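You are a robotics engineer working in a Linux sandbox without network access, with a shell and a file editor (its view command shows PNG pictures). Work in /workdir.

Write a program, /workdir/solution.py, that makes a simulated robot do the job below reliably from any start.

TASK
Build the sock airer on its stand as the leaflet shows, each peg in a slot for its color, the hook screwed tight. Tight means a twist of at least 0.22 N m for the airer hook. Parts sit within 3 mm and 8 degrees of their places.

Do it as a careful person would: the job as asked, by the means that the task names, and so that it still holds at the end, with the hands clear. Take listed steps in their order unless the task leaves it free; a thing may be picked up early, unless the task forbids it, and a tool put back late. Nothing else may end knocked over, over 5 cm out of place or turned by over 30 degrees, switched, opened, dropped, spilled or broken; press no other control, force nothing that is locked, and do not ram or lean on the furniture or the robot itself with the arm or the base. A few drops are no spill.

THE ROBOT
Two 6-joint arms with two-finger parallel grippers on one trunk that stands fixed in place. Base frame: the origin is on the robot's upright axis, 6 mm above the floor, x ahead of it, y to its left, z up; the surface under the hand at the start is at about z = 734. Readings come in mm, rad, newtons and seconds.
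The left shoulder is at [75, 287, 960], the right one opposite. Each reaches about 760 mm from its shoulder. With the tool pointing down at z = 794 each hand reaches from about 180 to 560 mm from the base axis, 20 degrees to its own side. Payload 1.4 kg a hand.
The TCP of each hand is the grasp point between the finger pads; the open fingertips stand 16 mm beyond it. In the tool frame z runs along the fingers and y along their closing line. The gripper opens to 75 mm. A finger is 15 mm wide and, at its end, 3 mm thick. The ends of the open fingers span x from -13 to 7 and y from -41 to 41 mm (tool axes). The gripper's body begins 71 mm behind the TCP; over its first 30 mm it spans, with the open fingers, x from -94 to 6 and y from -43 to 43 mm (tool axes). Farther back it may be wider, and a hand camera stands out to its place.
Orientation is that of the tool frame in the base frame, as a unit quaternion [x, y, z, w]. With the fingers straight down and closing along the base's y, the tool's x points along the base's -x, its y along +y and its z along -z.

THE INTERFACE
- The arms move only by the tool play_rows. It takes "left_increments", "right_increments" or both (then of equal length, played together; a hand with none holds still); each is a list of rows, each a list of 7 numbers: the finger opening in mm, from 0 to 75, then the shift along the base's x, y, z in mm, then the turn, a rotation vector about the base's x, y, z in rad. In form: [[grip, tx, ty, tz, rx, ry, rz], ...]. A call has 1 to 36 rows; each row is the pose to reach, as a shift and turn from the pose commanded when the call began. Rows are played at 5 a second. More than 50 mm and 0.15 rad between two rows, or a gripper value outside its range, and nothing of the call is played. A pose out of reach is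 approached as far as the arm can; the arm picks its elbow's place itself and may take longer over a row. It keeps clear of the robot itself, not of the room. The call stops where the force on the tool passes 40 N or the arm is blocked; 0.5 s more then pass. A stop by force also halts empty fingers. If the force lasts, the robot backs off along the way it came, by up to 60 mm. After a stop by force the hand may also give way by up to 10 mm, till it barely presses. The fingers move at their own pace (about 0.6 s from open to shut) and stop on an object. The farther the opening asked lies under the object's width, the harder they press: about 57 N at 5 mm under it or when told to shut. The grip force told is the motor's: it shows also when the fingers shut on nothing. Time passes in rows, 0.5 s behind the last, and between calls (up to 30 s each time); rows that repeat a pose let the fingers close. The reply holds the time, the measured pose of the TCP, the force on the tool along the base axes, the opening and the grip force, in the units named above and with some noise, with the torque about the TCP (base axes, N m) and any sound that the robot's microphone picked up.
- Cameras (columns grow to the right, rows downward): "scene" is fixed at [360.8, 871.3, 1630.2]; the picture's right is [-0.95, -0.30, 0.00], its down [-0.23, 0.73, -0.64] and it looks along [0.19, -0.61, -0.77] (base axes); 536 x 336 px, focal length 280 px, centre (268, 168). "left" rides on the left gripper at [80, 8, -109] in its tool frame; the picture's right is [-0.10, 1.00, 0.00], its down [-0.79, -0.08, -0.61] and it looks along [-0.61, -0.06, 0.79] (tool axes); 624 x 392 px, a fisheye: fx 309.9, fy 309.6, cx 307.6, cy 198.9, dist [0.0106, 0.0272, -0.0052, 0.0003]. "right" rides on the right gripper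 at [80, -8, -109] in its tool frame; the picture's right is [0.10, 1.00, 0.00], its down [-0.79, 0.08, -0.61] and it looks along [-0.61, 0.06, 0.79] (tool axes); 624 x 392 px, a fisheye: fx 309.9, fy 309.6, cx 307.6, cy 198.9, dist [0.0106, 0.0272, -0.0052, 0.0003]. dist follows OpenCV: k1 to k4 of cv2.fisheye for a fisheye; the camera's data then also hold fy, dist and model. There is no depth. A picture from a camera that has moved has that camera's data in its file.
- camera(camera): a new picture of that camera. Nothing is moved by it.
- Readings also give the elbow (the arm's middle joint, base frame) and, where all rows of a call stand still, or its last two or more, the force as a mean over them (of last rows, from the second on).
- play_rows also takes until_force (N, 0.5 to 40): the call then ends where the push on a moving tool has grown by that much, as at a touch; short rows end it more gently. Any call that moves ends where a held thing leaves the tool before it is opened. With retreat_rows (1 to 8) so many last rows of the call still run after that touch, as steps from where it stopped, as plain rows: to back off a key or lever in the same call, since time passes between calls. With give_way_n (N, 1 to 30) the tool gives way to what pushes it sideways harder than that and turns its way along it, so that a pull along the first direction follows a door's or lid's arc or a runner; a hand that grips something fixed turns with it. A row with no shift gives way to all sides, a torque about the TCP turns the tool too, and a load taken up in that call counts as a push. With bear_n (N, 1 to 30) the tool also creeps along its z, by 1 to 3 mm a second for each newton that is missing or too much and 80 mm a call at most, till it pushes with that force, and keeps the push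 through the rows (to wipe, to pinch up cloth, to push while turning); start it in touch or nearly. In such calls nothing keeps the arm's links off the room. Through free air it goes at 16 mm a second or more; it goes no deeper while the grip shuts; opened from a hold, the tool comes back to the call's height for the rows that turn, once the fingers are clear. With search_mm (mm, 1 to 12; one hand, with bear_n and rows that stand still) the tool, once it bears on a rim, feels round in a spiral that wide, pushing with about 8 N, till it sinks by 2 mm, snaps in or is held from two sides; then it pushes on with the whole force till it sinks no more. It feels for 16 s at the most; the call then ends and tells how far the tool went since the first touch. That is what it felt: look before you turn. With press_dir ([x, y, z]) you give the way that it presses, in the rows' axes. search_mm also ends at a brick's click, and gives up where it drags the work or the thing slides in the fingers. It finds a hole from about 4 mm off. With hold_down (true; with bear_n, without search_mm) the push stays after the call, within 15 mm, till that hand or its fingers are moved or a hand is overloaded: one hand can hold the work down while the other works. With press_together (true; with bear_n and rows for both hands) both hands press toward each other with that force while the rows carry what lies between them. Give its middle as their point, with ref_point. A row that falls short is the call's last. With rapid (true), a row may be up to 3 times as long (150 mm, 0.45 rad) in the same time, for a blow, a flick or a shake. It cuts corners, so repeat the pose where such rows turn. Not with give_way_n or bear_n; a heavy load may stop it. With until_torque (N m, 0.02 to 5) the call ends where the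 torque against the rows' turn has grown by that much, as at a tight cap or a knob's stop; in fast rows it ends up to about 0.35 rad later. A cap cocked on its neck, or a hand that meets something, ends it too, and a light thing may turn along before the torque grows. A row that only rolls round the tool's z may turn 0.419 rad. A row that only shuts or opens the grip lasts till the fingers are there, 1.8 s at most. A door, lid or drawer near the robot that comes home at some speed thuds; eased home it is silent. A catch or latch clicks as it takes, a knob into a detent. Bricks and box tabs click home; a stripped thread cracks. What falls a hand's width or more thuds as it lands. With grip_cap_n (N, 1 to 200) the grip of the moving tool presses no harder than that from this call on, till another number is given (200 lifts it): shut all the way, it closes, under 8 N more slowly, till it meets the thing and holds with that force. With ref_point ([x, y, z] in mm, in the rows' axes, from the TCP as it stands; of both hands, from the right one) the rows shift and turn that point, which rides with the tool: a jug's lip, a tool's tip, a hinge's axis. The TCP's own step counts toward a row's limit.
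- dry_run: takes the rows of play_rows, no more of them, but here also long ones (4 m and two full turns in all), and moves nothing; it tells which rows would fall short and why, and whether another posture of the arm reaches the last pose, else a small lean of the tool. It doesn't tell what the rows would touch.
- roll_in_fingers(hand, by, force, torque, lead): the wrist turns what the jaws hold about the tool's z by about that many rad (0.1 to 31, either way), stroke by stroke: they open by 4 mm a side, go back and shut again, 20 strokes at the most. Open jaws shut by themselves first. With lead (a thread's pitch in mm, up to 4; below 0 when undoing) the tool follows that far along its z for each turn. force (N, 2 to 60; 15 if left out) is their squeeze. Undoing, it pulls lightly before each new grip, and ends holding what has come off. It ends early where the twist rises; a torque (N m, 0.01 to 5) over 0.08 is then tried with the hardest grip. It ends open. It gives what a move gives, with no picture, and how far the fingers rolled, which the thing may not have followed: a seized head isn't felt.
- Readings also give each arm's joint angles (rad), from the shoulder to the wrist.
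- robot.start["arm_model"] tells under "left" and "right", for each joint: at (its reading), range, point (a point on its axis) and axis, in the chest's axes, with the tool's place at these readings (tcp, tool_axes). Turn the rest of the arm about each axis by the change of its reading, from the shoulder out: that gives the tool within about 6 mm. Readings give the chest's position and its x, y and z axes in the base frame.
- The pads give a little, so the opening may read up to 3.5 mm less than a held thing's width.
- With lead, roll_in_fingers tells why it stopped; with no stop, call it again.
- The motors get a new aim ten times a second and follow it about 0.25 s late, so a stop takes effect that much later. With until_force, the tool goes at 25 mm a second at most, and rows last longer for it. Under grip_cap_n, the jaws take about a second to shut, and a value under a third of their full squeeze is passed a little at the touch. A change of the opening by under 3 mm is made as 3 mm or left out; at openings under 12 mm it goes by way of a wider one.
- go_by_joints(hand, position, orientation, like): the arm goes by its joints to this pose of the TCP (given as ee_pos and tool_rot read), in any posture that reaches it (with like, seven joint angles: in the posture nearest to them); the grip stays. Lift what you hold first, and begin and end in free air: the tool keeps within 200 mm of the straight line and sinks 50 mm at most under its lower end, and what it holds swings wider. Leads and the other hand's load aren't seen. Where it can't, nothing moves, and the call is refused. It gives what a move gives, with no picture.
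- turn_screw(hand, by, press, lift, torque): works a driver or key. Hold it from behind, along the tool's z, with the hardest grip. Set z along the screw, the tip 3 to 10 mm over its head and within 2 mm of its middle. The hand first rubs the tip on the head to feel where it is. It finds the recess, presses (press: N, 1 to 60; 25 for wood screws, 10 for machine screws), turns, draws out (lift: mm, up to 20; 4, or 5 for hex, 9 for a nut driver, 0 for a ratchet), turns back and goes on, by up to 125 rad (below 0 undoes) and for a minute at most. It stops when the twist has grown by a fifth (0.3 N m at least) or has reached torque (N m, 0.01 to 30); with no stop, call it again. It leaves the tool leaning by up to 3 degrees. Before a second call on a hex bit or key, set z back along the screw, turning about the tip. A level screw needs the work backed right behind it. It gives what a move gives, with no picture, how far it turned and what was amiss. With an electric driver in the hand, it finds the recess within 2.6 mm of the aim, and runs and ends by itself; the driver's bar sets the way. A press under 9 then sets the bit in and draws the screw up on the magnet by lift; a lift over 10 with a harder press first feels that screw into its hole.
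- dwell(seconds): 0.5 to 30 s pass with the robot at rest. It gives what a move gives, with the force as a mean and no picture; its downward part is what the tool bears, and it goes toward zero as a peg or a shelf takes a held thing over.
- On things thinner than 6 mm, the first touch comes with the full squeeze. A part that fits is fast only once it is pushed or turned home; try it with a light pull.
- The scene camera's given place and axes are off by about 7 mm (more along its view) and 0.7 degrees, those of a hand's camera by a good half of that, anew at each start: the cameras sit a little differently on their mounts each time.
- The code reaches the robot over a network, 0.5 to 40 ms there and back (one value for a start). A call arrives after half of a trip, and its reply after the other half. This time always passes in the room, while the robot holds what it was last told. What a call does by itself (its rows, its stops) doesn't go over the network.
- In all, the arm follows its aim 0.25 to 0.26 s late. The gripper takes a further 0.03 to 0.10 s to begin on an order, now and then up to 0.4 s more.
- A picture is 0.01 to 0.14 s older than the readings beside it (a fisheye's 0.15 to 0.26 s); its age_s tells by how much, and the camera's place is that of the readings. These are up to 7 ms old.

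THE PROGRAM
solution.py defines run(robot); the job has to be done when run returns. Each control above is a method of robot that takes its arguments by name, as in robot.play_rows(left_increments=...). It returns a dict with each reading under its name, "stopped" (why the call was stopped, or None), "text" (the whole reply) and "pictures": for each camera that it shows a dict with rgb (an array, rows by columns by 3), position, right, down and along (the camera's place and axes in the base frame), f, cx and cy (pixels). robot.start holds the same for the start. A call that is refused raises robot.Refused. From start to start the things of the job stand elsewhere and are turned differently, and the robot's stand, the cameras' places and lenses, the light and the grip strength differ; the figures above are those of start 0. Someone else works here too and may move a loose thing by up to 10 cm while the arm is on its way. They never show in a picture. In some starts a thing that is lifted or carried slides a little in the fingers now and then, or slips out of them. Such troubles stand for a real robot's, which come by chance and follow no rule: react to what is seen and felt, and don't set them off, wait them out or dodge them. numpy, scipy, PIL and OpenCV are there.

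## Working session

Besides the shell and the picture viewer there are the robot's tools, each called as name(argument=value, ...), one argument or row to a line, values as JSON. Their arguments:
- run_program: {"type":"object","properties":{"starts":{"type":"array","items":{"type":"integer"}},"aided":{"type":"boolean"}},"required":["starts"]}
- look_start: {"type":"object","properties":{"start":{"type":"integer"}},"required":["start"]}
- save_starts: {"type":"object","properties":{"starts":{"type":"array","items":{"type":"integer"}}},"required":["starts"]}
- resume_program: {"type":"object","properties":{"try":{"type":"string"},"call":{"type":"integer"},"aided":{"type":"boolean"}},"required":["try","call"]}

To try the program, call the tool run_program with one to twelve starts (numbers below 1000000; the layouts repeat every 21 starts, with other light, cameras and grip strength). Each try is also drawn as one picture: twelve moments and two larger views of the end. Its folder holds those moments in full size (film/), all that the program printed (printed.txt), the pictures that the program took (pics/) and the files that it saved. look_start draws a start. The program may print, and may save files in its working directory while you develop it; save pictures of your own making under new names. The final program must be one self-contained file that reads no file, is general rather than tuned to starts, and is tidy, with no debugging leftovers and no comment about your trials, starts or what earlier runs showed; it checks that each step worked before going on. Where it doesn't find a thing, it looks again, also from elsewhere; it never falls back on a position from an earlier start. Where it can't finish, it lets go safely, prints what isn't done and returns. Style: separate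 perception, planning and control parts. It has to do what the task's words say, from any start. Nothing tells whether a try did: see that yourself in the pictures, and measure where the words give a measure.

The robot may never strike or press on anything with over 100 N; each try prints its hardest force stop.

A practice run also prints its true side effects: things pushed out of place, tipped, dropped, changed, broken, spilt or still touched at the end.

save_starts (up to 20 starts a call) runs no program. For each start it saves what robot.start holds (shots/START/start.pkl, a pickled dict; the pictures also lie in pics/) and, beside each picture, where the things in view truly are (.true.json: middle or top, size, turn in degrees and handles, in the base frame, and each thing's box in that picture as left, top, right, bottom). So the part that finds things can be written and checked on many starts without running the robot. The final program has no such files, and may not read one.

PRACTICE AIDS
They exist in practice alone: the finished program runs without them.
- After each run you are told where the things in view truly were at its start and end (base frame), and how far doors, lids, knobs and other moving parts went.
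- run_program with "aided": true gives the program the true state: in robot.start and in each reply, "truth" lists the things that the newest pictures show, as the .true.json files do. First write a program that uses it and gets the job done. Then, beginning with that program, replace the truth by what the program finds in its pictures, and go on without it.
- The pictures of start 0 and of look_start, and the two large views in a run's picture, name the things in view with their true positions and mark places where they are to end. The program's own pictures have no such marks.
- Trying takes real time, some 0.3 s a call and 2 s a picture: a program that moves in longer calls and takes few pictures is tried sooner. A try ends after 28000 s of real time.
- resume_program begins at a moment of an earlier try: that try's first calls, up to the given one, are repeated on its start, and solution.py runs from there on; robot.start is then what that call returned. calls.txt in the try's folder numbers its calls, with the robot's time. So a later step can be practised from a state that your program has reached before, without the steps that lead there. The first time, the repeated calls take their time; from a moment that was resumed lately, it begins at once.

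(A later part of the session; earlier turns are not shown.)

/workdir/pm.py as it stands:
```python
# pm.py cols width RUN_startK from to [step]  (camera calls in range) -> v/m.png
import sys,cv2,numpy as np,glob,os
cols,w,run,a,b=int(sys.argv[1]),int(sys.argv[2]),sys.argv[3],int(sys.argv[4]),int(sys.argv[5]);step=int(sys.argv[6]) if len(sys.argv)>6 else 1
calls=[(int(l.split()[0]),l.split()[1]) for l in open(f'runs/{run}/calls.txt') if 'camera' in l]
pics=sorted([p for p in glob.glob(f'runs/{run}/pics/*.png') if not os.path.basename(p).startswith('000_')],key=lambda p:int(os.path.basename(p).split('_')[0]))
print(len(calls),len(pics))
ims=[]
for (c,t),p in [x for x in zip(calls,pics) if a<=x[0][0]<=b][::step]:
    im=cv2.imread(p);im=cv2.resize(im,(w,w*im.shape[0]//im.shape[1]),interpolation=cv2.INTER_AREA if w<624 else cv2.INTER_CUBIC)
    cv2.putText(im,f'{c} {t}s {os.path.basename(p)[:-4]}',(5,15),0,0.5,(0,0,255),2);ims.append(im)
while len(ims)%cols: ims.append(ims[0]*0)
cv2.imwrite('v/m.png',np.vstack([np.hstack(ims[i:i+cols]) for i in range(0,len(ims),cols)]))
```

View /workdir/v/m.png

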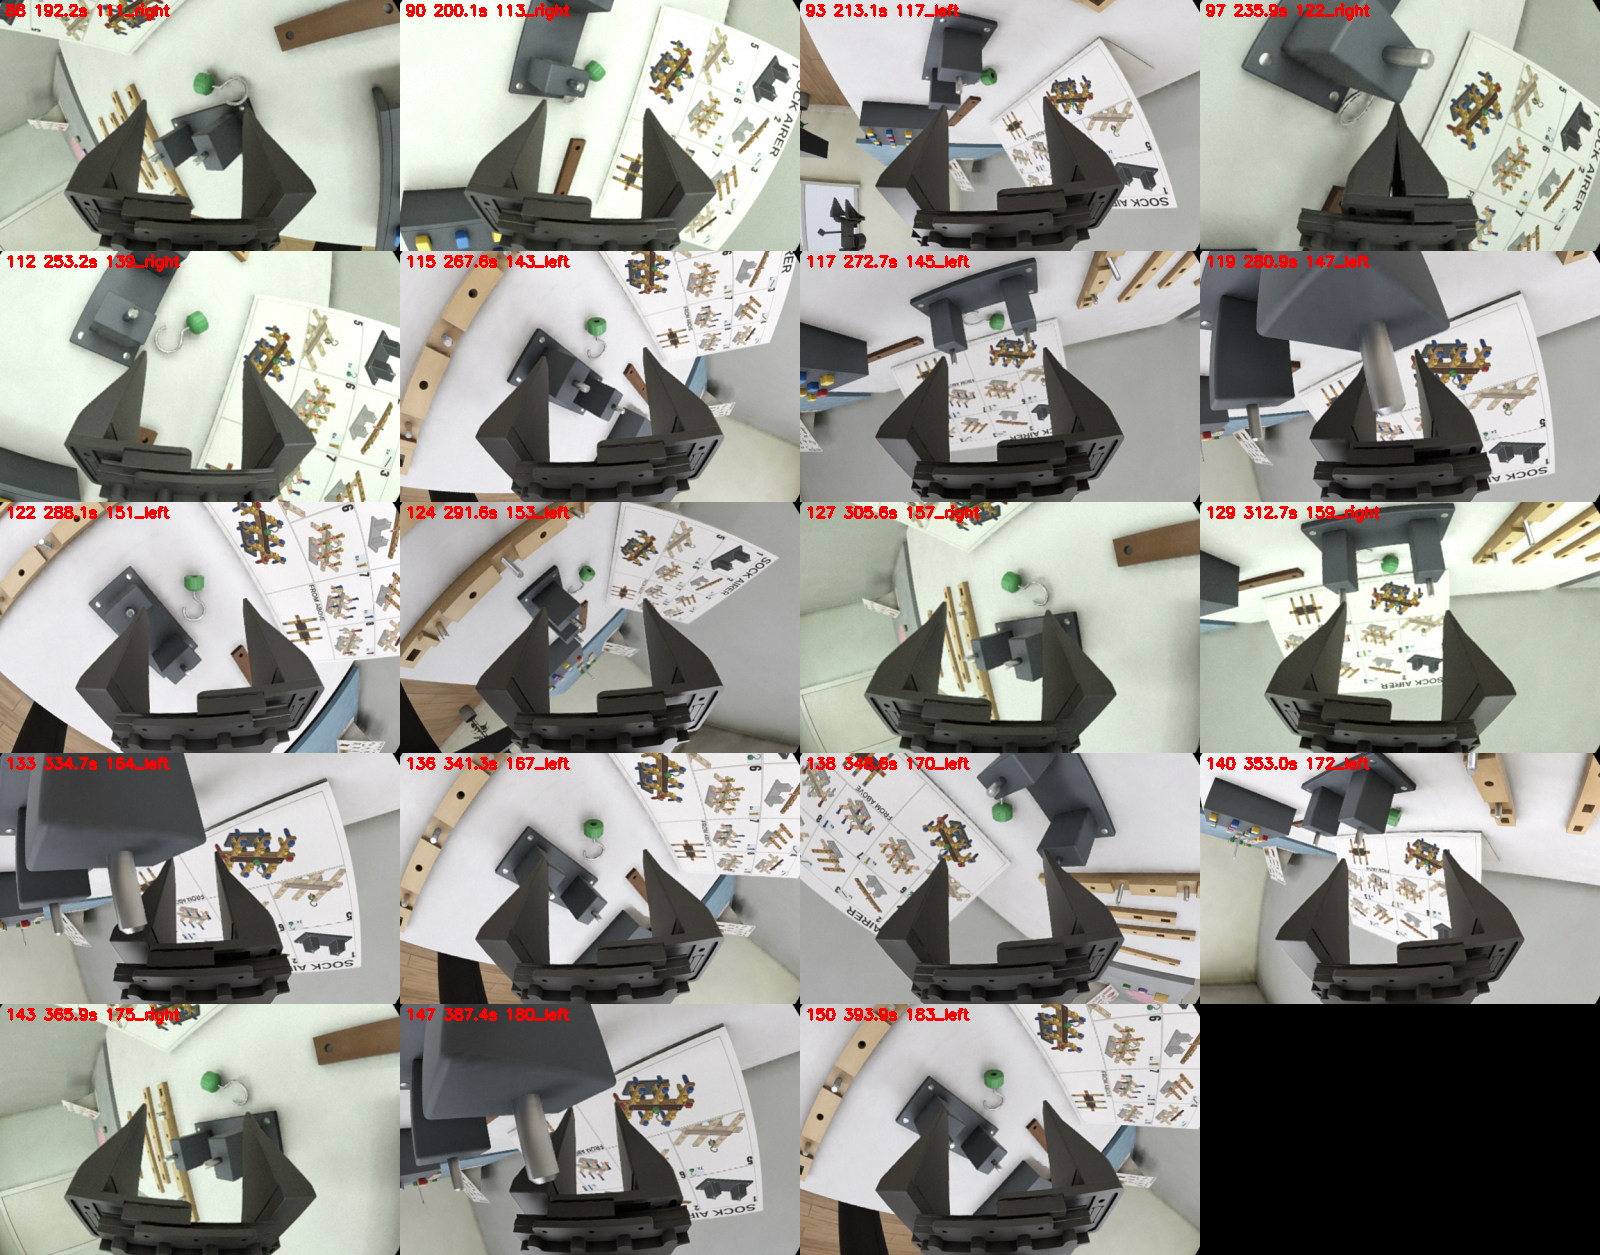

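View /workdir/runs/055_start1000/film.png

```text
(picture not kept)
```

```bash
cd /workdir && grep -v -E "play_rows$|camera$" runs/055_start1000/calls.txt | head -60 | cut -c1-200 | tr '\n' ';'; echo; grep -c "left the tool" runs/05[04]_*/log.txt; grep -h -c "slipped out" runs/05[04]_*/log.txt | tr '\n' ' '
```

```text
569 1064.2 s go_by_joints;616 1132.0 s go_by_joints;652 1197.0 s go_by_joints;701 1266.5 s go_by_joints;900 1646.7 s go_by_joints;1036 1864.1 s go_by_joints;1108 1998.1 s go_by_joints;1128 2055.4 s go_by_joints;1404 2505.4 s go_by_joints;1452 2585.9 s go_by_joints;1504 2665.0 s go_by_joints;1546 2727.1 s go_by_joints;1875 3249.3 s go_by_joints;
runs/050_start100/log.txt:1
runs/050_start58/log.txt:0
runs/050_start82/log.txt:0
runs/050_start84/log.txt:1
runs/050_start97/log.txt:0
runs/050_start98/log.txt:1
runs/054_start103/log.txt:2
runs/054_start121/log.txt:1
runs/054_start43/log.txt:0
runs/054_start46/log.txt:0
1 0 0 1 0 1 0 1 0 0 
```

```bash
cd /workdir && python3 pm.py 5 320 055_start1000 730 870 && awk '$1>775 && $1<835' runs/055_start1000/calls.txt | awk '{printf "%s:%s%s ", $1, $2, ($4=="camera"?"C":($4=="play_rows"?"":"J"))}'
```

```text
431 431
776:1417.6 777:1418.7 778:1420.0 779:1427.4 780:1434.4 781:1436.7 782:1438.0 783:1439.6 784:1439.6C 785:1448.5 786:1452.0 787:1458.3 788:1458.3C 789:1462.8 790:1462.8C 791:1468.7 792:1476.4 793:1480.0 794:1480.0C 795:1482.6 796:1483.3 797:1484.0 798:1485.0 799:1485.0C 800:1486.6 801:1487.4 802:1488.8 803:1491.4 804:1491.5C 805:1492.7 806:1492.8C 807:1493.8 808:1493.8C 809:1496.4 810:1497.1 811:1498.0 812:1498.7 813:1499.7 814:1500.4 815:1501.1 816:1502.5 817:1503.6 818:1504.8 819:1505.9 820:1507.0 821:1508.2 822:1509.3 823:1510.7 824:1518.2 825:1525.2 826:1527.5 827:1528.9 828:1530.4 829:1530.5C 830:1539.3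 831:1542.8 832:1549.0 833:1549.0C 834:1556.1 
```

View /workdir/v/m.png

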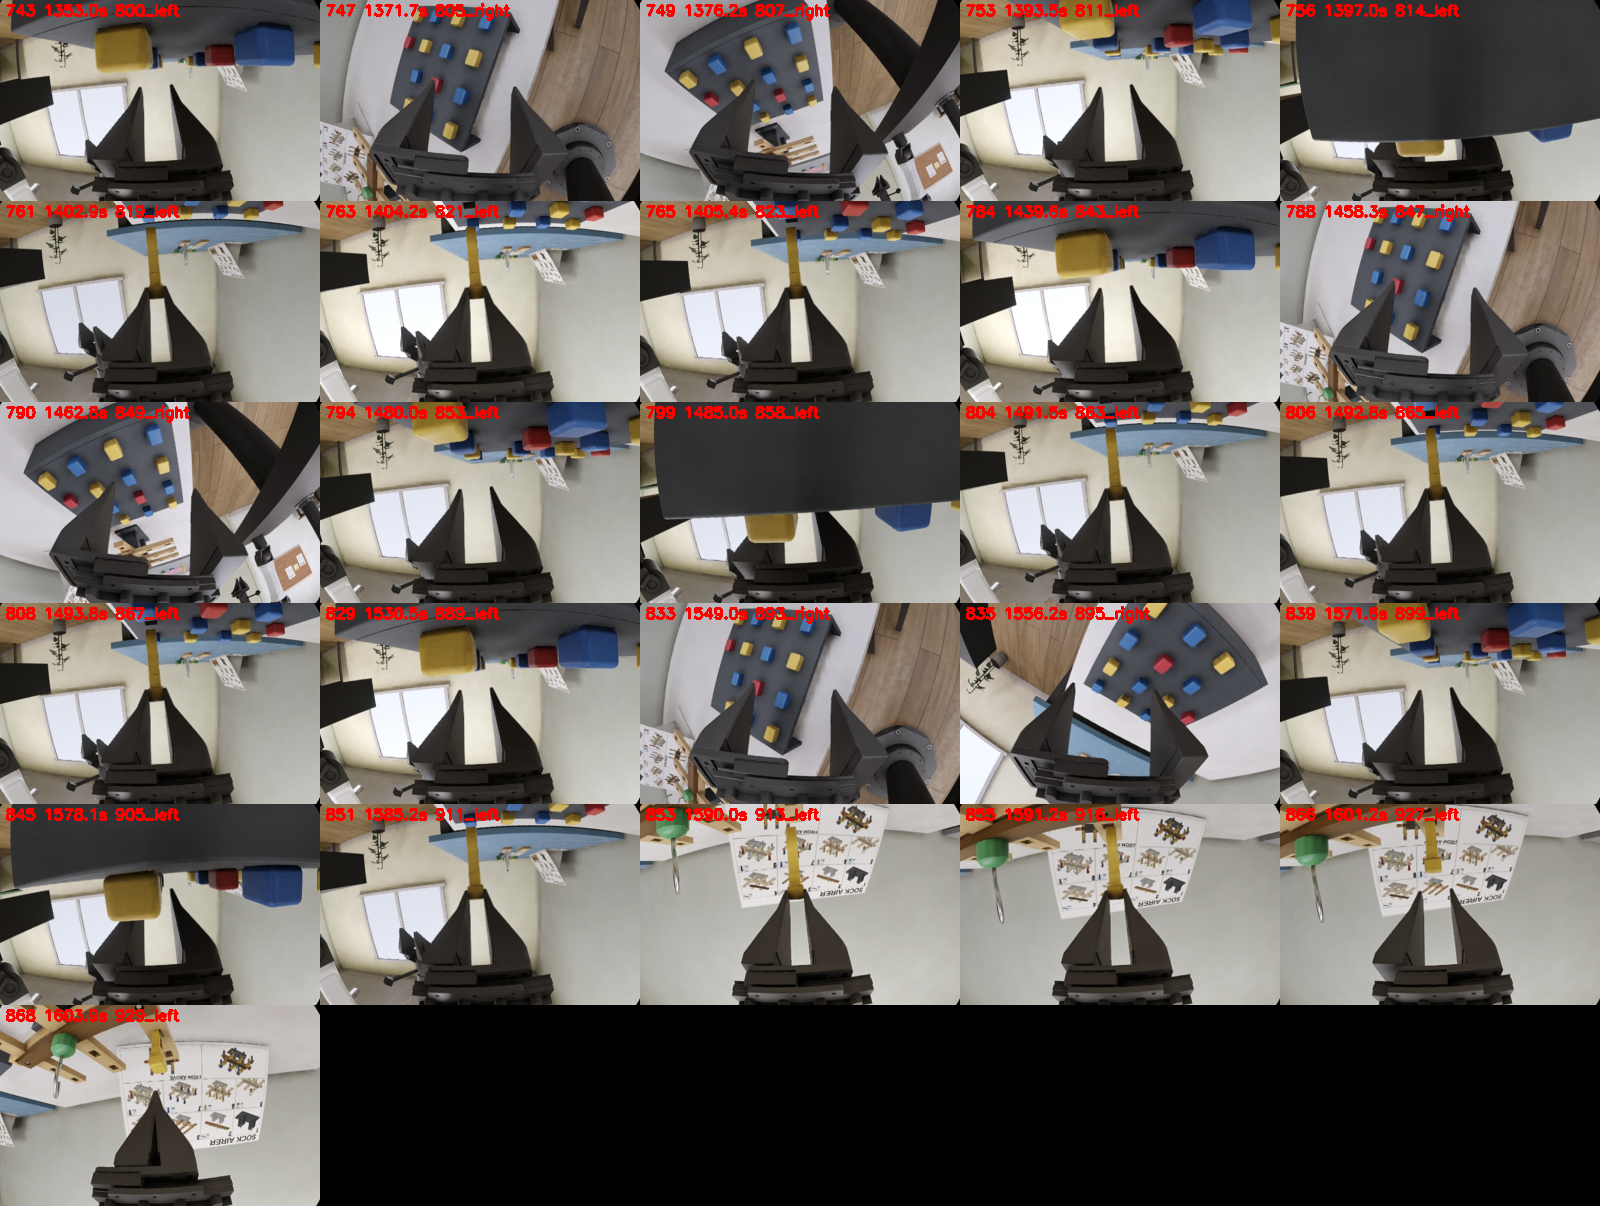

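```bash
cd /workdir && python3 pm.py 4 400 055_start1000 876 912 && awk '$1>875 && $1<915' runs/055_start1000/calls.txt | awk '{printf "%s:%s%s ", $1, $2, ($4=="camera"?"C":($4=="play_rows"?"":"J"))}'; echo; for f in $(grep -l "slipped out" runs/0[345]*/log.txt); do echo "$f: $(grep -E "left the tool|slipped out" $f | grep -v Trouble | grep -v raise | cut -c1-75 | tr '\n' '|')"; done | cut -c1-420 | tail -32
```

```text
431 431
876:1611.5 877:1612.7 878:1613.6 879:1614.6 880:1615.5 881:1616.5 882:1617.5 883:1618.4 884:1619.4 885:1620.3 886:1621.3 887:1623.0 888:1624.3 889:1624.4C 890:1631.3 891:1637.4 892:1637.4C 893:1638.9 894:1639.6 895:1640.5 896:1640.6C 897:1641.9 898:1643.3 899:1645.5 900:1646.7J 901:1651.6 902:1651.6C 903:1656.1 904:1656.2C 905:1658.9 906:1658.9C 907:1664.0 908:1671.2 909:1671.2C 910:1676.7 911:1676.7C 912:1679.0 913:1679.0C 914:1681.4 
runs/038_start1/log.txt:   call 265 play_rows stopped in row 8 (right hand): the held thing left the|PRINT 265 Trying again: the cover strip slipped out of the fingers|
runs/041_start0/log.txt:   call 191 play_rows stopped in row 4 (right hand): the held thing left the|PRINT 191 Trying again: the spine slipped out of the fingers|  call 789 play_rows stopped in row 5 (right hand): the held thing left the|PRINT 789 Trying again: the peg slipped out of the fingers|
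runs/041_start27/log.txt:   call 296 play_rows stopped in row 21 (left hand): the held thing left the|PRINT 296 Trying again: the spine slipped out of the fingers|
runs/043_start1/log.txt:   call 903 play_rows stopped in row 4 (right hand): the held thing left the|PRINT 903 Trying again: the peg slipped out of the fingers|
runs/044_start16/log.txt:   call 320 play_rows stopped in row 5 (left hand): the held thing left the |PRINT 320 Trying again: the cross bar slipped out of the fingers|
runs/045_start0/log.txt:   call 239 play_rows stopped in row 4 (left hand): the held thing left the |PRINT 239 Trying again: the cross bar slipped out of the fingers|
runs/045_start6/log.txt:   call 100 play_rows stopped in row 4 (left hand): the held thing left the |PRINT 100 Trying again: the spine slipped out of the fingers|  call 761 play_rows stopped in row 7 (left hand): the held thing left the |PRINT 761 Trying again: the peg slipped out of the fingers|
runs/047_start14/log.txt:   call 284 play_rows stopped in row 7 (left hand): the held thing left the |PRINT 284 Trying again: the cross bar slipped out of the fingers|  call 1279 play_rows stopped in row 4 (right hand): the held thing left th|PRINT 1279 Trying again: the peg slipped out of the fingers|
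runs/047_start37/log.txt:   call 922 play_rows stopped in row 8 (right hand): the held thing left the|PRINT 922 Trying again: the peg slipped out of the fingers|  call 1321 play_rows stopped in row 5 (right hand): the held thing left th|PRINT 1321 Trying again: the peg slipped out of the fingers|
runs/049_start79/log.txt:   call 423 play_rows stopped in row 4 (right hand): the held thing left the|PRINT 423 Trying again: the cover strip slipped out of the fingers|
runs/050_start100/log.txt:   call 856 play_rows stopped in row 9 (right hand): the held thing left the|PRINT 856 Trying again: the peg slipped out of the fingers|
runs/050_start84/log.txt:   call 964 play_rows stopped in row 6 (left hand): the held thing left the |PRINT 964 Trying again: the peg slipped out of the fingers|
runs/050_start98/log.txt: PRINT 209 Trying again: the hook slipped out of the fingers|  call 210 play_rows stopped in row 1 (right hand): the held thing left the|
runs/054_start121/log.txt:   call 1660 play_rows stopped in row 7 (right hand): the held thing left th|PRINT 1660 Trying again: the peg slipped out of the fingers|
```

View /workdir/v/m.png

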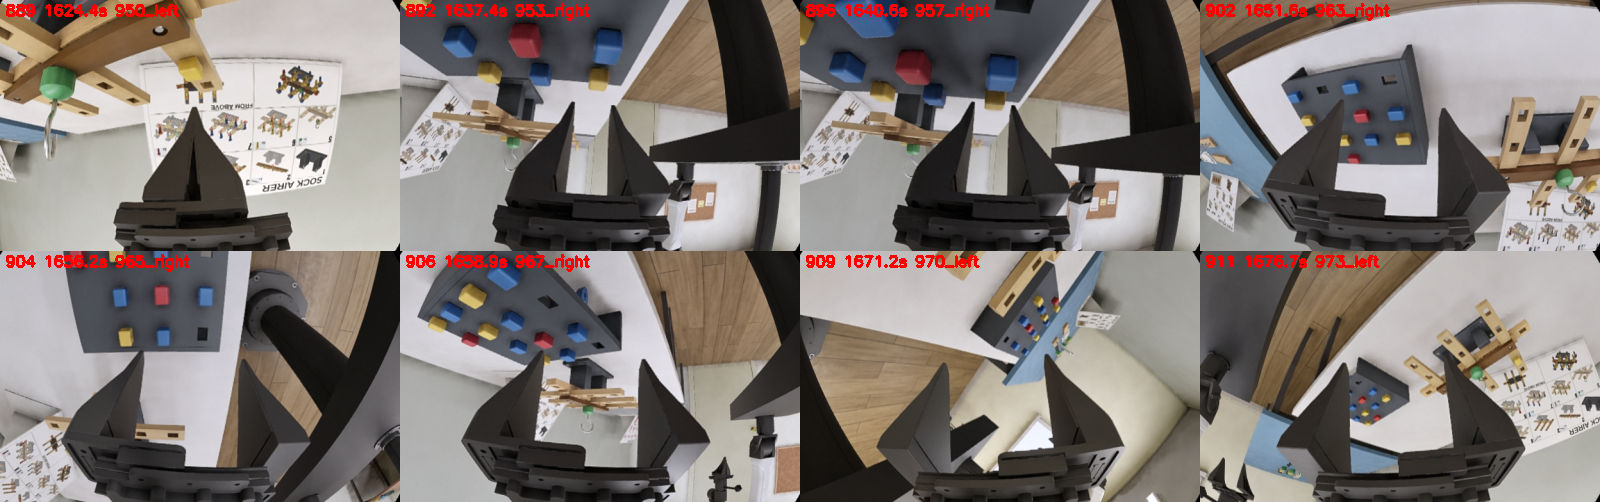

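```bash
cd /workdir && sed -n '/^class Station/,/^def free_places/p' src/h_grasps.py
```

```text
class Station:
    """Where a part is taken or let go."""
    parent: object  # None is the table; an arm already holds the part
    local: np.ndarray
    place: np.ndarray
    depth: float = 0.0  # over which pins or a slot guide the part
    cost: float = 0.0
    play: float = JAW_PLAY
    body: Body = None
    turn: float = 0.0  # that the part has to be given there, clockwise
    rest: np.ndarray = None  # where it comes to rest on its parent
    push: object = None  # the first of the pushes that get it there
    righted: np.ndarray = None  # where it stands after being let go leaning

    @property
    def lift(self):
        return self.depth + HOVER

    def tools(self, grasps, which, step):
        """The tool's poses for some of the grasps, over the part's turn."""
        turned = [nudged(self.place, np.r_[0, 0, 0, -Z * turn]) for turn in np.linspace(0, self.turn, 1 + math.ceil(self.turn / step))]
        tools = np.array(turned)[:, None] @ grasps.tools[which]
        return tools if self.righted is None else np.where(grasps.upright_only[which, None, None], self.righted @ grasps.tools[which], tools)


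@dataclass
class Leg:
    arm: Arm
    grasp: np.ndarray
    width: float
    source: Station
    goal: Station


def strain(arm, tools, reserve=1.0):
    """What speaks against these tool poses; infinite out of reach. The reserve is for a part that shifts in the fingers."""
    q = arm.readings_for(tools, 1)
    slack, lean = arm.slack(q), np.abs(q[..., 4] - math.pi / 2)
    wrist, room = np.linalg.norm((arm.chain(q)[..., 3, :] - arm.foot)[..., :2], axis=-1), np.zeros(slack.shape)
    room[slack > 0] = arm.self_room(q[slack > 0])
    cost = 2 * np.maximum(0, 0.9 - q[..., 2]) + 3 * np.maximum(0, 0.25 - slack) + 0.3 * lean ** 2 + 3 * np.maximum(0, lean - 1)
    within = (slack > 0.02 + 0.04 * reserve) & (q[..., 2] > ELBOW_BENT + 0.12 * reserve) & (wrist > 170) & (room > 17 + 8 * reserve)
    return np.where(within, cost + 0.04 * np.maximum(0, 60 - room), np.inf)


def room_for(space, arm, gap, tool, lift):
    """The gripper's clearance at a pose and straight above it. The fingertips may come a little closer."""
    balls = gripper_balls(gap, arm.sign)
    tips = balls[:, 2] > 8
    room = space.clearance(tool, balls[tips]) + 1
    for height in np.linspace(0, lift, 2 + int(lift / 25)):
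        if room > 0:
            room = min(room, space.clearance(shifted(tool, Z * height), balls[~tips]))
    return room


def cheapest_chain(table, first, between, last, direct):
    """The cost and the (station, way, station) legs of the best chain in a table of costs by station and way of holding."""
    rows, arrived, trail, best = first, np.zeros(len(first)), [], (np.inf, [])
    for _ in range(MOST_LEGS):
        options = arrived[:, None] + table[rows]
        holding, origin = options.min(0), rows[options.argmin(0)]
        ends = holding + table[last]
        if ends.min() < best[0] and (trail or direct):
            goal, way = np.unravel_index(ends.argmin(), ends.shape)
            legs = [(origin[way], way, last[goal])]
            for earlier_origin, ways in trail[::-1]:
                way = ways[legs[0][0] - between[0]]
                legs.insert(0, (earlier_origin[way], way, legs[0][0]))
            best = ends.min(), legs
        if not len(between) or best[0] < holding.min() + REGRASP_COST:
            break
        options = holding + table[between]
        trail.append((origin, options.argmin(1)))
        rows, arrived = between, options.min(1) + REGRASP_COST
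    return best


def cost_table(arms, grasps, space, stations, reserve):
    """What speaks against each way of holding at each station, as far as that can be told without looking for collisions."""
    balls = gripper_balls(grasps.widths.min() + JAW_PLAY)[-40:]
    heights = np.array([apply(tool, balls[:, :3]) for tool in grasps.tools])
    table = np.full((len(stations), len(arms), len(grasps.tools)), np.inf)
    for rows, station in zip(table, stations):
        up = station.place[2]
        fit = ((heights @ up[:3] + up[3] - balls[:, 3]).min(1) > space.floor) & ~(grasps.upright_only & (up[2] < UPRIGHT))
        if station.turn:
            fit &= -grasps.tools[:, 2, 2] > math.cos(MOST_TILT * DEG)
        tools = station.tools(grasps, fit, 1.1)
        costs = grasps.costs[fit] / 2 + station.cost + MISHAP_COST * space.risk(tools[0]) ** 2
        costs += TILTED_TURN_COST * (1 + tools[0, :, 2, 2]) * (station.turn > 0)
        tools = np.r_[tools, shifted(tools[:1], Z * station.lift)]
        rows[:, fit] = [strain(arm, tools, reserve).max(0) + costs for arm in arms]
    return table.reshape(len(stations), -1)


def plan_route(arms, grasps, space, sources, goals, stops=(), later_space=None, reserve=1.0):
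    """The cost and the legs of the best way from a source to a goal, by way of stops where needed.

    A source on an arm is held with the last of the grasps.
    With a later space, the part has to go to a stop first, and all but its first pick-up has to fit into that space.
    """
    if not goals or not sources or not len(grasps.tools):
        return np.inf, []
    stations, count, checked = [*sources, *goals, *stops], len(grasps.tools), set()
    first, last, between = np.split(np.arange(len(stations)), [len(sources), len(sources) + len(goals)])
    reserve *= not isinstance(sources[0].parent, Arm)
    table = cost_table(arms, grasps, space, stations, reserve)
    if not reserve:
        way = (arms.index(sources[0].parent) + 1) * count - 1
        table[0], table[0, way] = np.inf, 0
        checked.add((0, way))
    while True:
        cost, legs = cheapest_chain(table, first, between, last, direct=not later_space)
        unchecked = {(k, way) for a, way, b in legs for k in (a, b)} - checked
        if not unchecked:
            return cost, [Leg(arms[way // count], grasps.tools[way % count], grasps.widths[way % count], stations[a], stations[b])
                          for a, way, b in legs]
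        checked |= unchecked
        for k, way in unchecked:
            station, (arm, grasp) = stations[k], divmod(way, count)
            room = functools.partial(room_for, space if k in first else later_space or space, arms[arm])
            tools, gap = station.tools(grasps, [grasp], 0.3)[:, 0], grasps.widths[grasp] + station.play
            least = min(room(gap, tool, station.lift) for tool in tools)
            if k in last and least > 0:
                least = min(least, room(grasps.widths[grasp] + 4, tools[0], station.lift))
            cost = 0.12 * max(0, 10 - least) + OVERHANG_COST * (room(gap, tools[0], 130) < min(2, least - 2))
            table[k, way] += cost if least > 3 * reserve - 1 else np.inf


def plan_strokes(arms, space, centre, scale):
    """For the knob of a hook at this place: the arm, the grasp and the run of yaws that turn it farthest at one go."""
    yaws, best = np.arange(0, 360, 6) * DEG, (-np.inf, None)
    for arm, (grasp, cost, width) in itertools.product(arms, pinches_of(HOOK, scale, Z)):
        if grasp[1, 1] < 0.99:
            continue
        tools = poses(centre, turns(2, yaws)) @ grasp
        free = strain(arm, tools) < 1.45
        free[free] = [room_for(space, arm, width + HOOK_PLAY, tool, 0) > 2 for tool in tools[free]]
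        runs = [np.argmin(np.r_[np.roll(free, -k), False]) for k in range(len(yaws))]
        k = np.argmax(runs)
        span = (runs[k] - 1) * yaws[1]
        if span > 0.6 and min(span, math.pi) - cost > best[0]:
            spare = max(0, span - math.pi - 0.2) / 2
            best = min(span, math.pi) - cost, (arm, grasp, width, yaws[k] + spare, yaws[k] + span - spare)
    return best[1]


def plan_touch(arms, space, points, way, beside=None):
    """The arm and the pose in which shut fingers best touch one of the points from above and can follow a way from there.

    What is in the space `beside` has to be missed only at the start.
    """
    pitch, lean, roll = grid(np.arange(-32, 65, 6) * DEG, np.arange(-30, 31, 15) * DEG, np.arange(-90, 91, 45) * DEG)
    options = []
    for arm, (rank, point) in itertools.product(arms, enumerate(points)):
        r = turns(2, math.atan2(*(point - arm.foot)[1::-1])) @ turns(1, -pitch) @ turns(0, lean) @ turns(2, roll) @ DOWN
        tools = poses(point + np.outer(np.abs(r[:, 2]) @ (TIP_HALF_WIDTH, 2, 0), Z) - (TIP_REACH - 0.5) * r[..., 2], r)
        costs = strain(arm, shifted(tools, np.array([0 * Z, Z * HOVER, way, way + Z * HOVER])[:, None]), 0.5).max(0)
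        costs += 0.15 * rank + 1 + r[:, 2, 2] + 0.2 * np.abs(roll) + 0.3 * space.risk(tools)
        options += [(cost, arm, tool) for cost, tool in zip(costs, tools) if np.isfinite(cost)]
    for _, arm, tool in sorted(options, key=lambda option: option[0]):
        balls = gripper_balls(0, arm.sign)
        path = shifted(tool, np.r_[np.linspace(way, 0 * Z, 2 + int(norm(way) / 20)), [Z * HOVER, way + Z * HOVER]])
        if all(space.clearance(one, balls[balls[:, 2] < 3]) > 3.5 for one in path) and not (beside and beside.clearance(tool, balls) < -2.5):
            return arm, tool
    return None


def free_places(top, room, balls, attitudes, arms, count):
```

```bash
cd /workdir && sed -n '/    def attach/,/    def start_over/p;/    def fit(/,/^$/p' src/e_world.py | head -120; grep -n "HOOK\b\|KNOB_\|STUD_TOP\|LOOP" src/b_shapes.py
```

```text
    def attach(self, body, parent, local, sigma):
        """Gives a body a new place, forgetting what was known of the old one."""
        body.parent, body.local, body.sigma = parent, np.array(local), sigma
        self.cov[body.block] = 0
        self.cov[:, body.block] = 0
        self.loosen(body, sigma)
        if body not in self.bodies:
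            self.bodies.append(body)

    def loosen(self, body, sigma):
        self.cov[body.block, body.block] += np.diag(sigma ** 2)

    def lose(self, body):
        if body in self.bodies:
            body.last_place = self.pose_of(body)[:3, 3]
            self.bodies.remove(body)

    def local_pose(self, body):
        d = self.x[body.block]
        return body.local @ pose(d[:3], rot(d[3:]))

    def sized(self, t):
        return pose(t[:3, 3] * self.scale, t[:3, :3])

    def tool(self, arm):
        posture = self.postures[arm]
        return arm.true_tool(posture.q, posture.last_way)

    def pose_of(self, body):
        return self.placed(body.parent, self.local_pose(body))

    def local_to(self, parent, t):
        """A pose in the world as one relative to a parent."""
        if parent is None:
            return shifted(t, -Z * self.table)
        if isinstance(parent, Arm):
            return inv(self.tool(parent)) @ t
        t = inv(self.pose_of(parent)) @ t
        return pose(t[:3, 3] / self.scale, t[:3, :3])

    def placed(self, parent, local):
        if parent is None:
            return shifted(local, Z * self.table)
        if isinstance(parent, Arm):
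            return self.tool(parent) @ local
        return self.pose_of(parent) @ self.sized(local)

    def solid(self, body):
        return body.shape, self.pose_of(body), self.scale

    def camera(self, view):
        return view.arm.true_tool(view.posture.q, view.posture.last_way) @ view.arm.mount()

    # ----- how things move with the state: rows are a twist about the world's origin, and growth

    @staticmethod
    def twist_at(point):
        return np.block([[np.eye(3), skew(point)], [np.zeros((3, 3)), np.eye(3)]])

    def arm_motion(self, arm, posture, with_mount):
        def place(errors):
            t = arm.true_tool(posture.q, posture.last_way, errors)
            return t @ arm.mount(errors) if with_mount else t

        here = place(arm.errors)
        steps = place(arm.errors + 1e-5 * np.eye(len(ERROR_SIGMA)))
        spin = steps[:, :3, :3] @ here[:3, :3].T
        motion = np.zeros((7, len(self.x)))
        motion[:6, self.blocks[arm]] = self.twist_at(here[:3, 3]) @ np.c_[
            steps[:, :3, 3] - here[:3, 3], spin[:, 2, 1], spin[:, 0, 2], spin[:, 1, 0]].T * 1e5
        return motion

    def body_motion(self, body, tool_motions):
        t = self.pose_of(body)
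        if isinstance(body.parent, Body):
            motion = self.body_motion(body.parent, tool_motions)
        else:
            motion = np.zeros((7, len(self.x)))
            if body.parent is None:
                motion[2, self.HEIGHT] = 1
            else:
                if body.parent not in tool_motions:
                    tool_motions[body.parent] = self.arm_motion(body.parent, self.postures[body.parent], False)
                motion += tool_motions[body.parent]
            motion[:3, self.SCALE], motion[6, self.SCALE] = -t[:3, 3] / self.scale, 1 / self.scale
        motion[:6, body.block] = self.twist_at(t[:3, 3]) @ np.kron(np.eye(2), t[:3, :3])
        return motion

    def relative_motions(self, view, bodies):
        camera, tools = self.arm_motion(view.arm, view.posture, True), {}
        return {body: self.body_motion(body, tools) - camera for body in bodies}

    # ----- measuring

    def arrive(self, view):
        """What an arm's error model doesn't explain changes as the arm goes elsewhere."""
        before = self.last_seen_from.get(view.arm)
        self.last_seen_from[view.arm] = view.posture.q
        if before is not None:
            distance = norm(view.posture.q - before)
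            kept = math.exp(-distance / 0.6 - min(0.08, 40 * distance))
            block = np.arange(len(self.x))[self.blocks[view.arm]][DRIFT]
            self.x[block] *= kept
            self.cov[block] *= kept
            self.cov[:, block] *= kept
            self.cov[block, block] += (1 - kept ** 2) * ERROR_SIGMA[DRIFT] ** 2

    def doubt(self, arm):
        """Allows for an error of the arm that its model doesn't foresee."""
        block = np.arange(len(self.x))[self.blocks[arm]][DRIFT]
        self.cov[block, block] += 30 * ERROR_SIGMA[DRIFT] ** 2

    def uncertainty(self, arm, q):
        """How far the tool may be from where it is thought to be in this posture."""
        motion = self.twist_at(-arm.fk(q)[:3, 3]) @ self.arm_motion(arm, Posture(q, 0, 0), False)[:6]
        return math.sqrt(np.trace(motion[:3] @ self.cov @ motion[:3].T))

    def residuals(self, view, body, edges):
        """How far found edges lie from the model's, and how that goes with the body's motion."""
        camera, lens = self.camera(view), view.picture.lens
95:SIDE_PIN_TOP, STUD_TOP = 36.0, 47.0
101:KNOB_RADIUS, KNOB_HEIGHT, KNOB_TOP, WIRE_RADIUS, LOOP_HEIGHT = 15.15, 15.9, 20.7, 2.0, 55.0
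102:WIRE = np.array([(0, 0, 22), (0, 0, 33)] + [(16 * math.cos(a), 0, LOOP_HEIGHT + 16 * math.sin(a)) for a in np.linspace(-35, 190, 8) * DEG])
120:    shape.pin(0, SPINE_HEIGHT, STUD_TOP)
163:    shape.add(np.r_[ring(KNOB_RADIUS, 0), ring(KNOB_RADIUS, KNOB_HEIGHT), ring(10.7, KNOB_TOP)], GREEN, spacing=3.5)
168:    loop = [((-x, -1.5, bottom), (x, 1.5, top)) for x, bottom, top in ((7, KNOB_TOP, 72), (12.5, 42, 68), (17, 47, 62))]
169:    return shape.done(((-12.5, -12.5, 0), (12.5, 12.5, KNOB_TOP)), *loop)
172:BAR, SPINE, COVER, STAND, RACK, HOOK = make_bar(), make_spine(), make_cover(), make_stand(), make_rack(), make_hook()
```

```bash
cd /workdir && grep -n "SPINE_HEIGHT =\|SPINE_HEIGHT,.* =\|BAR_HEIGHT.* = \|COVER_HEIGHT.* = " src/b_shapes.py | head; for f in runs/054*/log.txt; do echo "$f $(grep -E "^ +loop" $f | awk '{printf "%s%s ", ($3==180?"*":""), $NF}')"; done | cut -c1-420; grep -n "def fit(" -A42 src/e_world.py
```

```text
93:BAR_LENGTH, BAR_HEIGHT, INNER_SLOT, OUTER_SLOT = 270.0, 12.0, 60.0, 115.0
94:SPINE_LENGTH, SPINE_HEIGHT, SPINE_BLOCKS, END_SLOT, NOTCH_PITCH, NOTCH_WIDTH = 336.0, 14.0, 22.0, 148.0, 100.0, 29.4
96:COVER_LENGTH, COVER_HEIGHT = 228.0, 10.0
runs/054_start103/log.txt *42.9 42.4 42.4 42.5 42.2 41.7 41.4 41.1 40.7 40.1 39.7 39.3 38.9 38.5 37.8 37.4 37.1 36.5 *36.3 36.2 36.3 36.4 *36.1 
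runs/054_start121/log.txt *43.0 43.2 43.0 43.0 42.6 42.5 42.0 41.7 41.3 41.1 40.7 40.4 40.2 40.0 39.5 39.5 38.8 38.7 38.1 38.0 37.6 37.5 37.2 36.9 *36.3 36.2 35.9 *36.6 36.5 36.4 *36.2 36.3 36.3 36.0 36.2 *36.2 
runs/054_start43/log.txt *43.9 43.7 44.2 44.3 43.7 43.2 42.3 41.7 41.2 40.7 39.9 39.3 38.5 38.0 *36.4 36.4 36.8 36.8 *36.5 
runs/054_start46/log.txt *43.5 43.3 43.5 43.7 43.2 42.5 41.8 41.4 40.6 40.1 39.2 38.6 38.0 37.4 *36.5 36.3 37.0 36.6 *36.6 
261:    def fit(self, view, bodies=None, reaches=(7, 3.5, 2)):
262-        """Fits the model's edges to a picture. A body that doesn't show as expected is left out."""
263-        bodies = list(self.bodies if bodies is None else bodies)
264-        prior, picture = self.x.copy(), view.picture
265-        while True:
266-            for reach in reaches:
267-                camera, solids = self.camera(view), {body: self.solid(body) for body in self.bodies}
268-                expected = {body: picture.predict_edges(camera, solids[body], solids.values()) for body in bodies}
269-                expected = {body: edges for body, edges in expected.items() if len(edges.point) >= 6}
270-                matches = {body: picture.find_edges(edges, reach) for body, edges in expected.items()}
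271-                information = self.solve(view, matches, prior, [max(PIXEL_SIGMA, reach / k) for k in (2.5, 4, 7)])
272-            for body, edges in matches.items():
273-                view.support[body] = Support.of(expected[body], edges.pick(np.abs(self.residuals(view, body, edges)[0]) < 1.2))
274-            bodies = [body for body in matches if view.support[body].share > 0.4]
275-            if len(bodies) == len(matches):
276-                return self.commit(information)
277-            self.set_state(prior.copy())
278-
279-    def save(self):
280-        return self.x.copy(), self.cov.copy(), [(body, body.parent, body.local) for body in self.bodies]
281-
282-    def restore(self, saved):
283-        x, cov, places = saved
284-        self.set_state(x.copy())
285-        self.cov = cov.copy()
286-        self.bodies = [body for body, _, _ in places]
287-        for body, parent, local in places:
288-            body.parent, body.local = parent, local
289-
290-    def start_over(self):
291-        """Keeps the estimates as starting values but forgets how sure they were."""
292-        sigma = np.r_[self.sigma, np.zeros(len(self.x) - len(self.sigma))]
293-        for body in self.bodies:
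294-            sigma[body.block] = body.sigma
295-        self.cov = np.diag(sigma ** 2)
296-
297-    def anchor(self, body):
298-        """Pins the frame to the table and to a body that doesn't move."""
299-        information = np.zeros_like(self.cov)
300-        for k, sigma in ((self.HEIGHT, 0.01), (body.block.start, 0.01), (body.block.start + 1, 0.01), (body.block.start + 5, 1e-4)):
301-            information[k, k] = sigma ** -2
302-        self.commit(information)
303-
```

```bash
cd /workdir && python3 pm.py 6 266 055_start1000 520 706 && awk '$1>519 && $1<706' runs/055_start1000/calls.txt | awk '{if($4!="play_rows") printf "%s%s ", $1, ($4=="camera"?"C":"J")}'; grep -B14 -A3 "left the tool" runs/054_start103/log.txt | grep -v truth | cut -c1-150 | head -44
```

```text
431 431
523C 530C 568C 569J 571C 573C 576C 580C 582C 615C 616J 618C 622C 624C 628C 630C 651C 652J 654C 657C 659C 663C 665C 700C 701J 703C    play 1229 1 0.7s tool [486.7  17.9 874.4] f [ 4.3 -1.4 -7.7] tw 0.16/-0.16 F [ 0.5 -2.6  3.3] gap 23.6  
   twist 0.16 23.6 [-11.9   0.7  -1.9   2.9   1.6  -1.7]
   play 1230 1 0.8s tool [485.5  18.6 874.1] f [ 4.2 -1.6 -8.1] tw 0.14/-0.14 F [-3.1 -0.8  3.8] gap 23.5  
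   twist 0.14 23.5 [-13.1   1.1  -2.2   3.1   1.5  -2.1]
   play 1231 1 0.7s tool [485.   18.9 873.7] f [  5.3  -2.1 -10.6] tw 0.21/-0.21 F [-4.7 -0.6  6.2] gap 23.3  
   twist 0.21 23.3 [-13.6   1.2  -2.6   3.7   1.4  -2. ]
   play 1232 1 0.8s tool [484.3  19.4 873.9] f [  5.3  -2.3 -10.2] tw 0.22/-0.22 F [ 0.2 -3.3  6.2] gap 23.3  
   twist 0.22 23.3 [-14.3   1.4  -2.4   3.7   1.5  -2. ]
   play 1233 1 0.7s tool [483.7  20.  873.5] f [  5.6  -2.6 -11.2] tw 0.15/-0.15 F [-1.  -2.6  5.9] gap 23.0  
   twist 0.15 23.0 [-14.8   1.7  -2.8   4.1   1.5  -2.4]
   play 1234 1 0.8s tool [484.2  20.5 872.8] f [  6.   -3.  -11.9] tw 0.04/-0.04 F [ 0.8 -3.2  3.9] gap 22.4  
   twist 0.04 22.4 [-14.4   1.9  -3.5   4.4   1.5  -2.2]
   play 1235 1 0.8s tool [484.2  21.  873.1] f [  5.3  -2.9 -10.3] tw 0.12/-0.12 F [ 2.9 -4.9  3.2] gap 22.8  
   twist 0.12 22.8 [-14.3   2.1  -3.2   4.1   1.4  -2.4]
  call 1236 play_rows stopped in row 1 (left hand): the held thing left the tool; the commanded pose is now the measured one stopped in row 1 (left ha
   play 1237 3 1.4s tool [483.   24.  868.8] f [-0.2  1.7 -3. ] tw 0.02/-0.02 F [0.2 0.  0.4] gap 59.8  
   play 1238 5 1.5s tool [495.1  10.  918. ] f [-1.8  1.9 -0.7] tw 0.00/-0.00 F [ 0.2  0.3 -1.8] gap 59.8  
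  look 1239 l  0.80 spine:93/0.62/27/0.96 d1.5
--
  File "/workdir/src/l_worker.py", line 282, in tighten
    hand.glide([tool], 2.0, -twists.mean())
    ~~~~~~~~~~^^^^^^^^^^^^^^^^^^^^^^^^^^^^^
  File "/workdir/src/j_control.py", line 137, in glide
    self.play_smoothly(q[1:] + leads + FRICTION_LEAD * np.tanh(np.diff(q, axis=0) / 0.004), **options)
    ~~~~~~~~~~~~~~~~~~^^^^^^^^^^^^^^^^^^^^^^^^^^^^^^^^^^^^^^^^^^^^^^^^^^^^^^^^^^^^^^^^^^^^^^^^^^^^^^^^
  File "/workdir/src/j_control.py", line 141, in play_smoothly
    self.play(joint_line(self.arm, [self.aim, *aims], 14, 0.12), **options)
    ~~~~~~~~~^^^^^^^^^^^^^^^^^^^^^^^^^^^^^^^^^^^^^^^^^^^^^^^^^^^^^^^^^^^^^^
  File "/workdir/exp.py", line 9, in play2
    t=h.reply['time_s'];r=play(h,aims,**k);log('   play',rob.calls,len(aims),'%.1fs'%(h.reply['time_s']-t),'tool',h.tool[:3,3],'f',h.exerted,'tw %.2f/
                          ~~~~^^^^^^^^^^^^
  File "/workdir/src/j_control.py", line 87, in play
    raise Trouble(reply['stopped'])
airer.Trouble: stopped in row 1 (left hand): the held thing left the tool; the commanded pose is now the measured one
```

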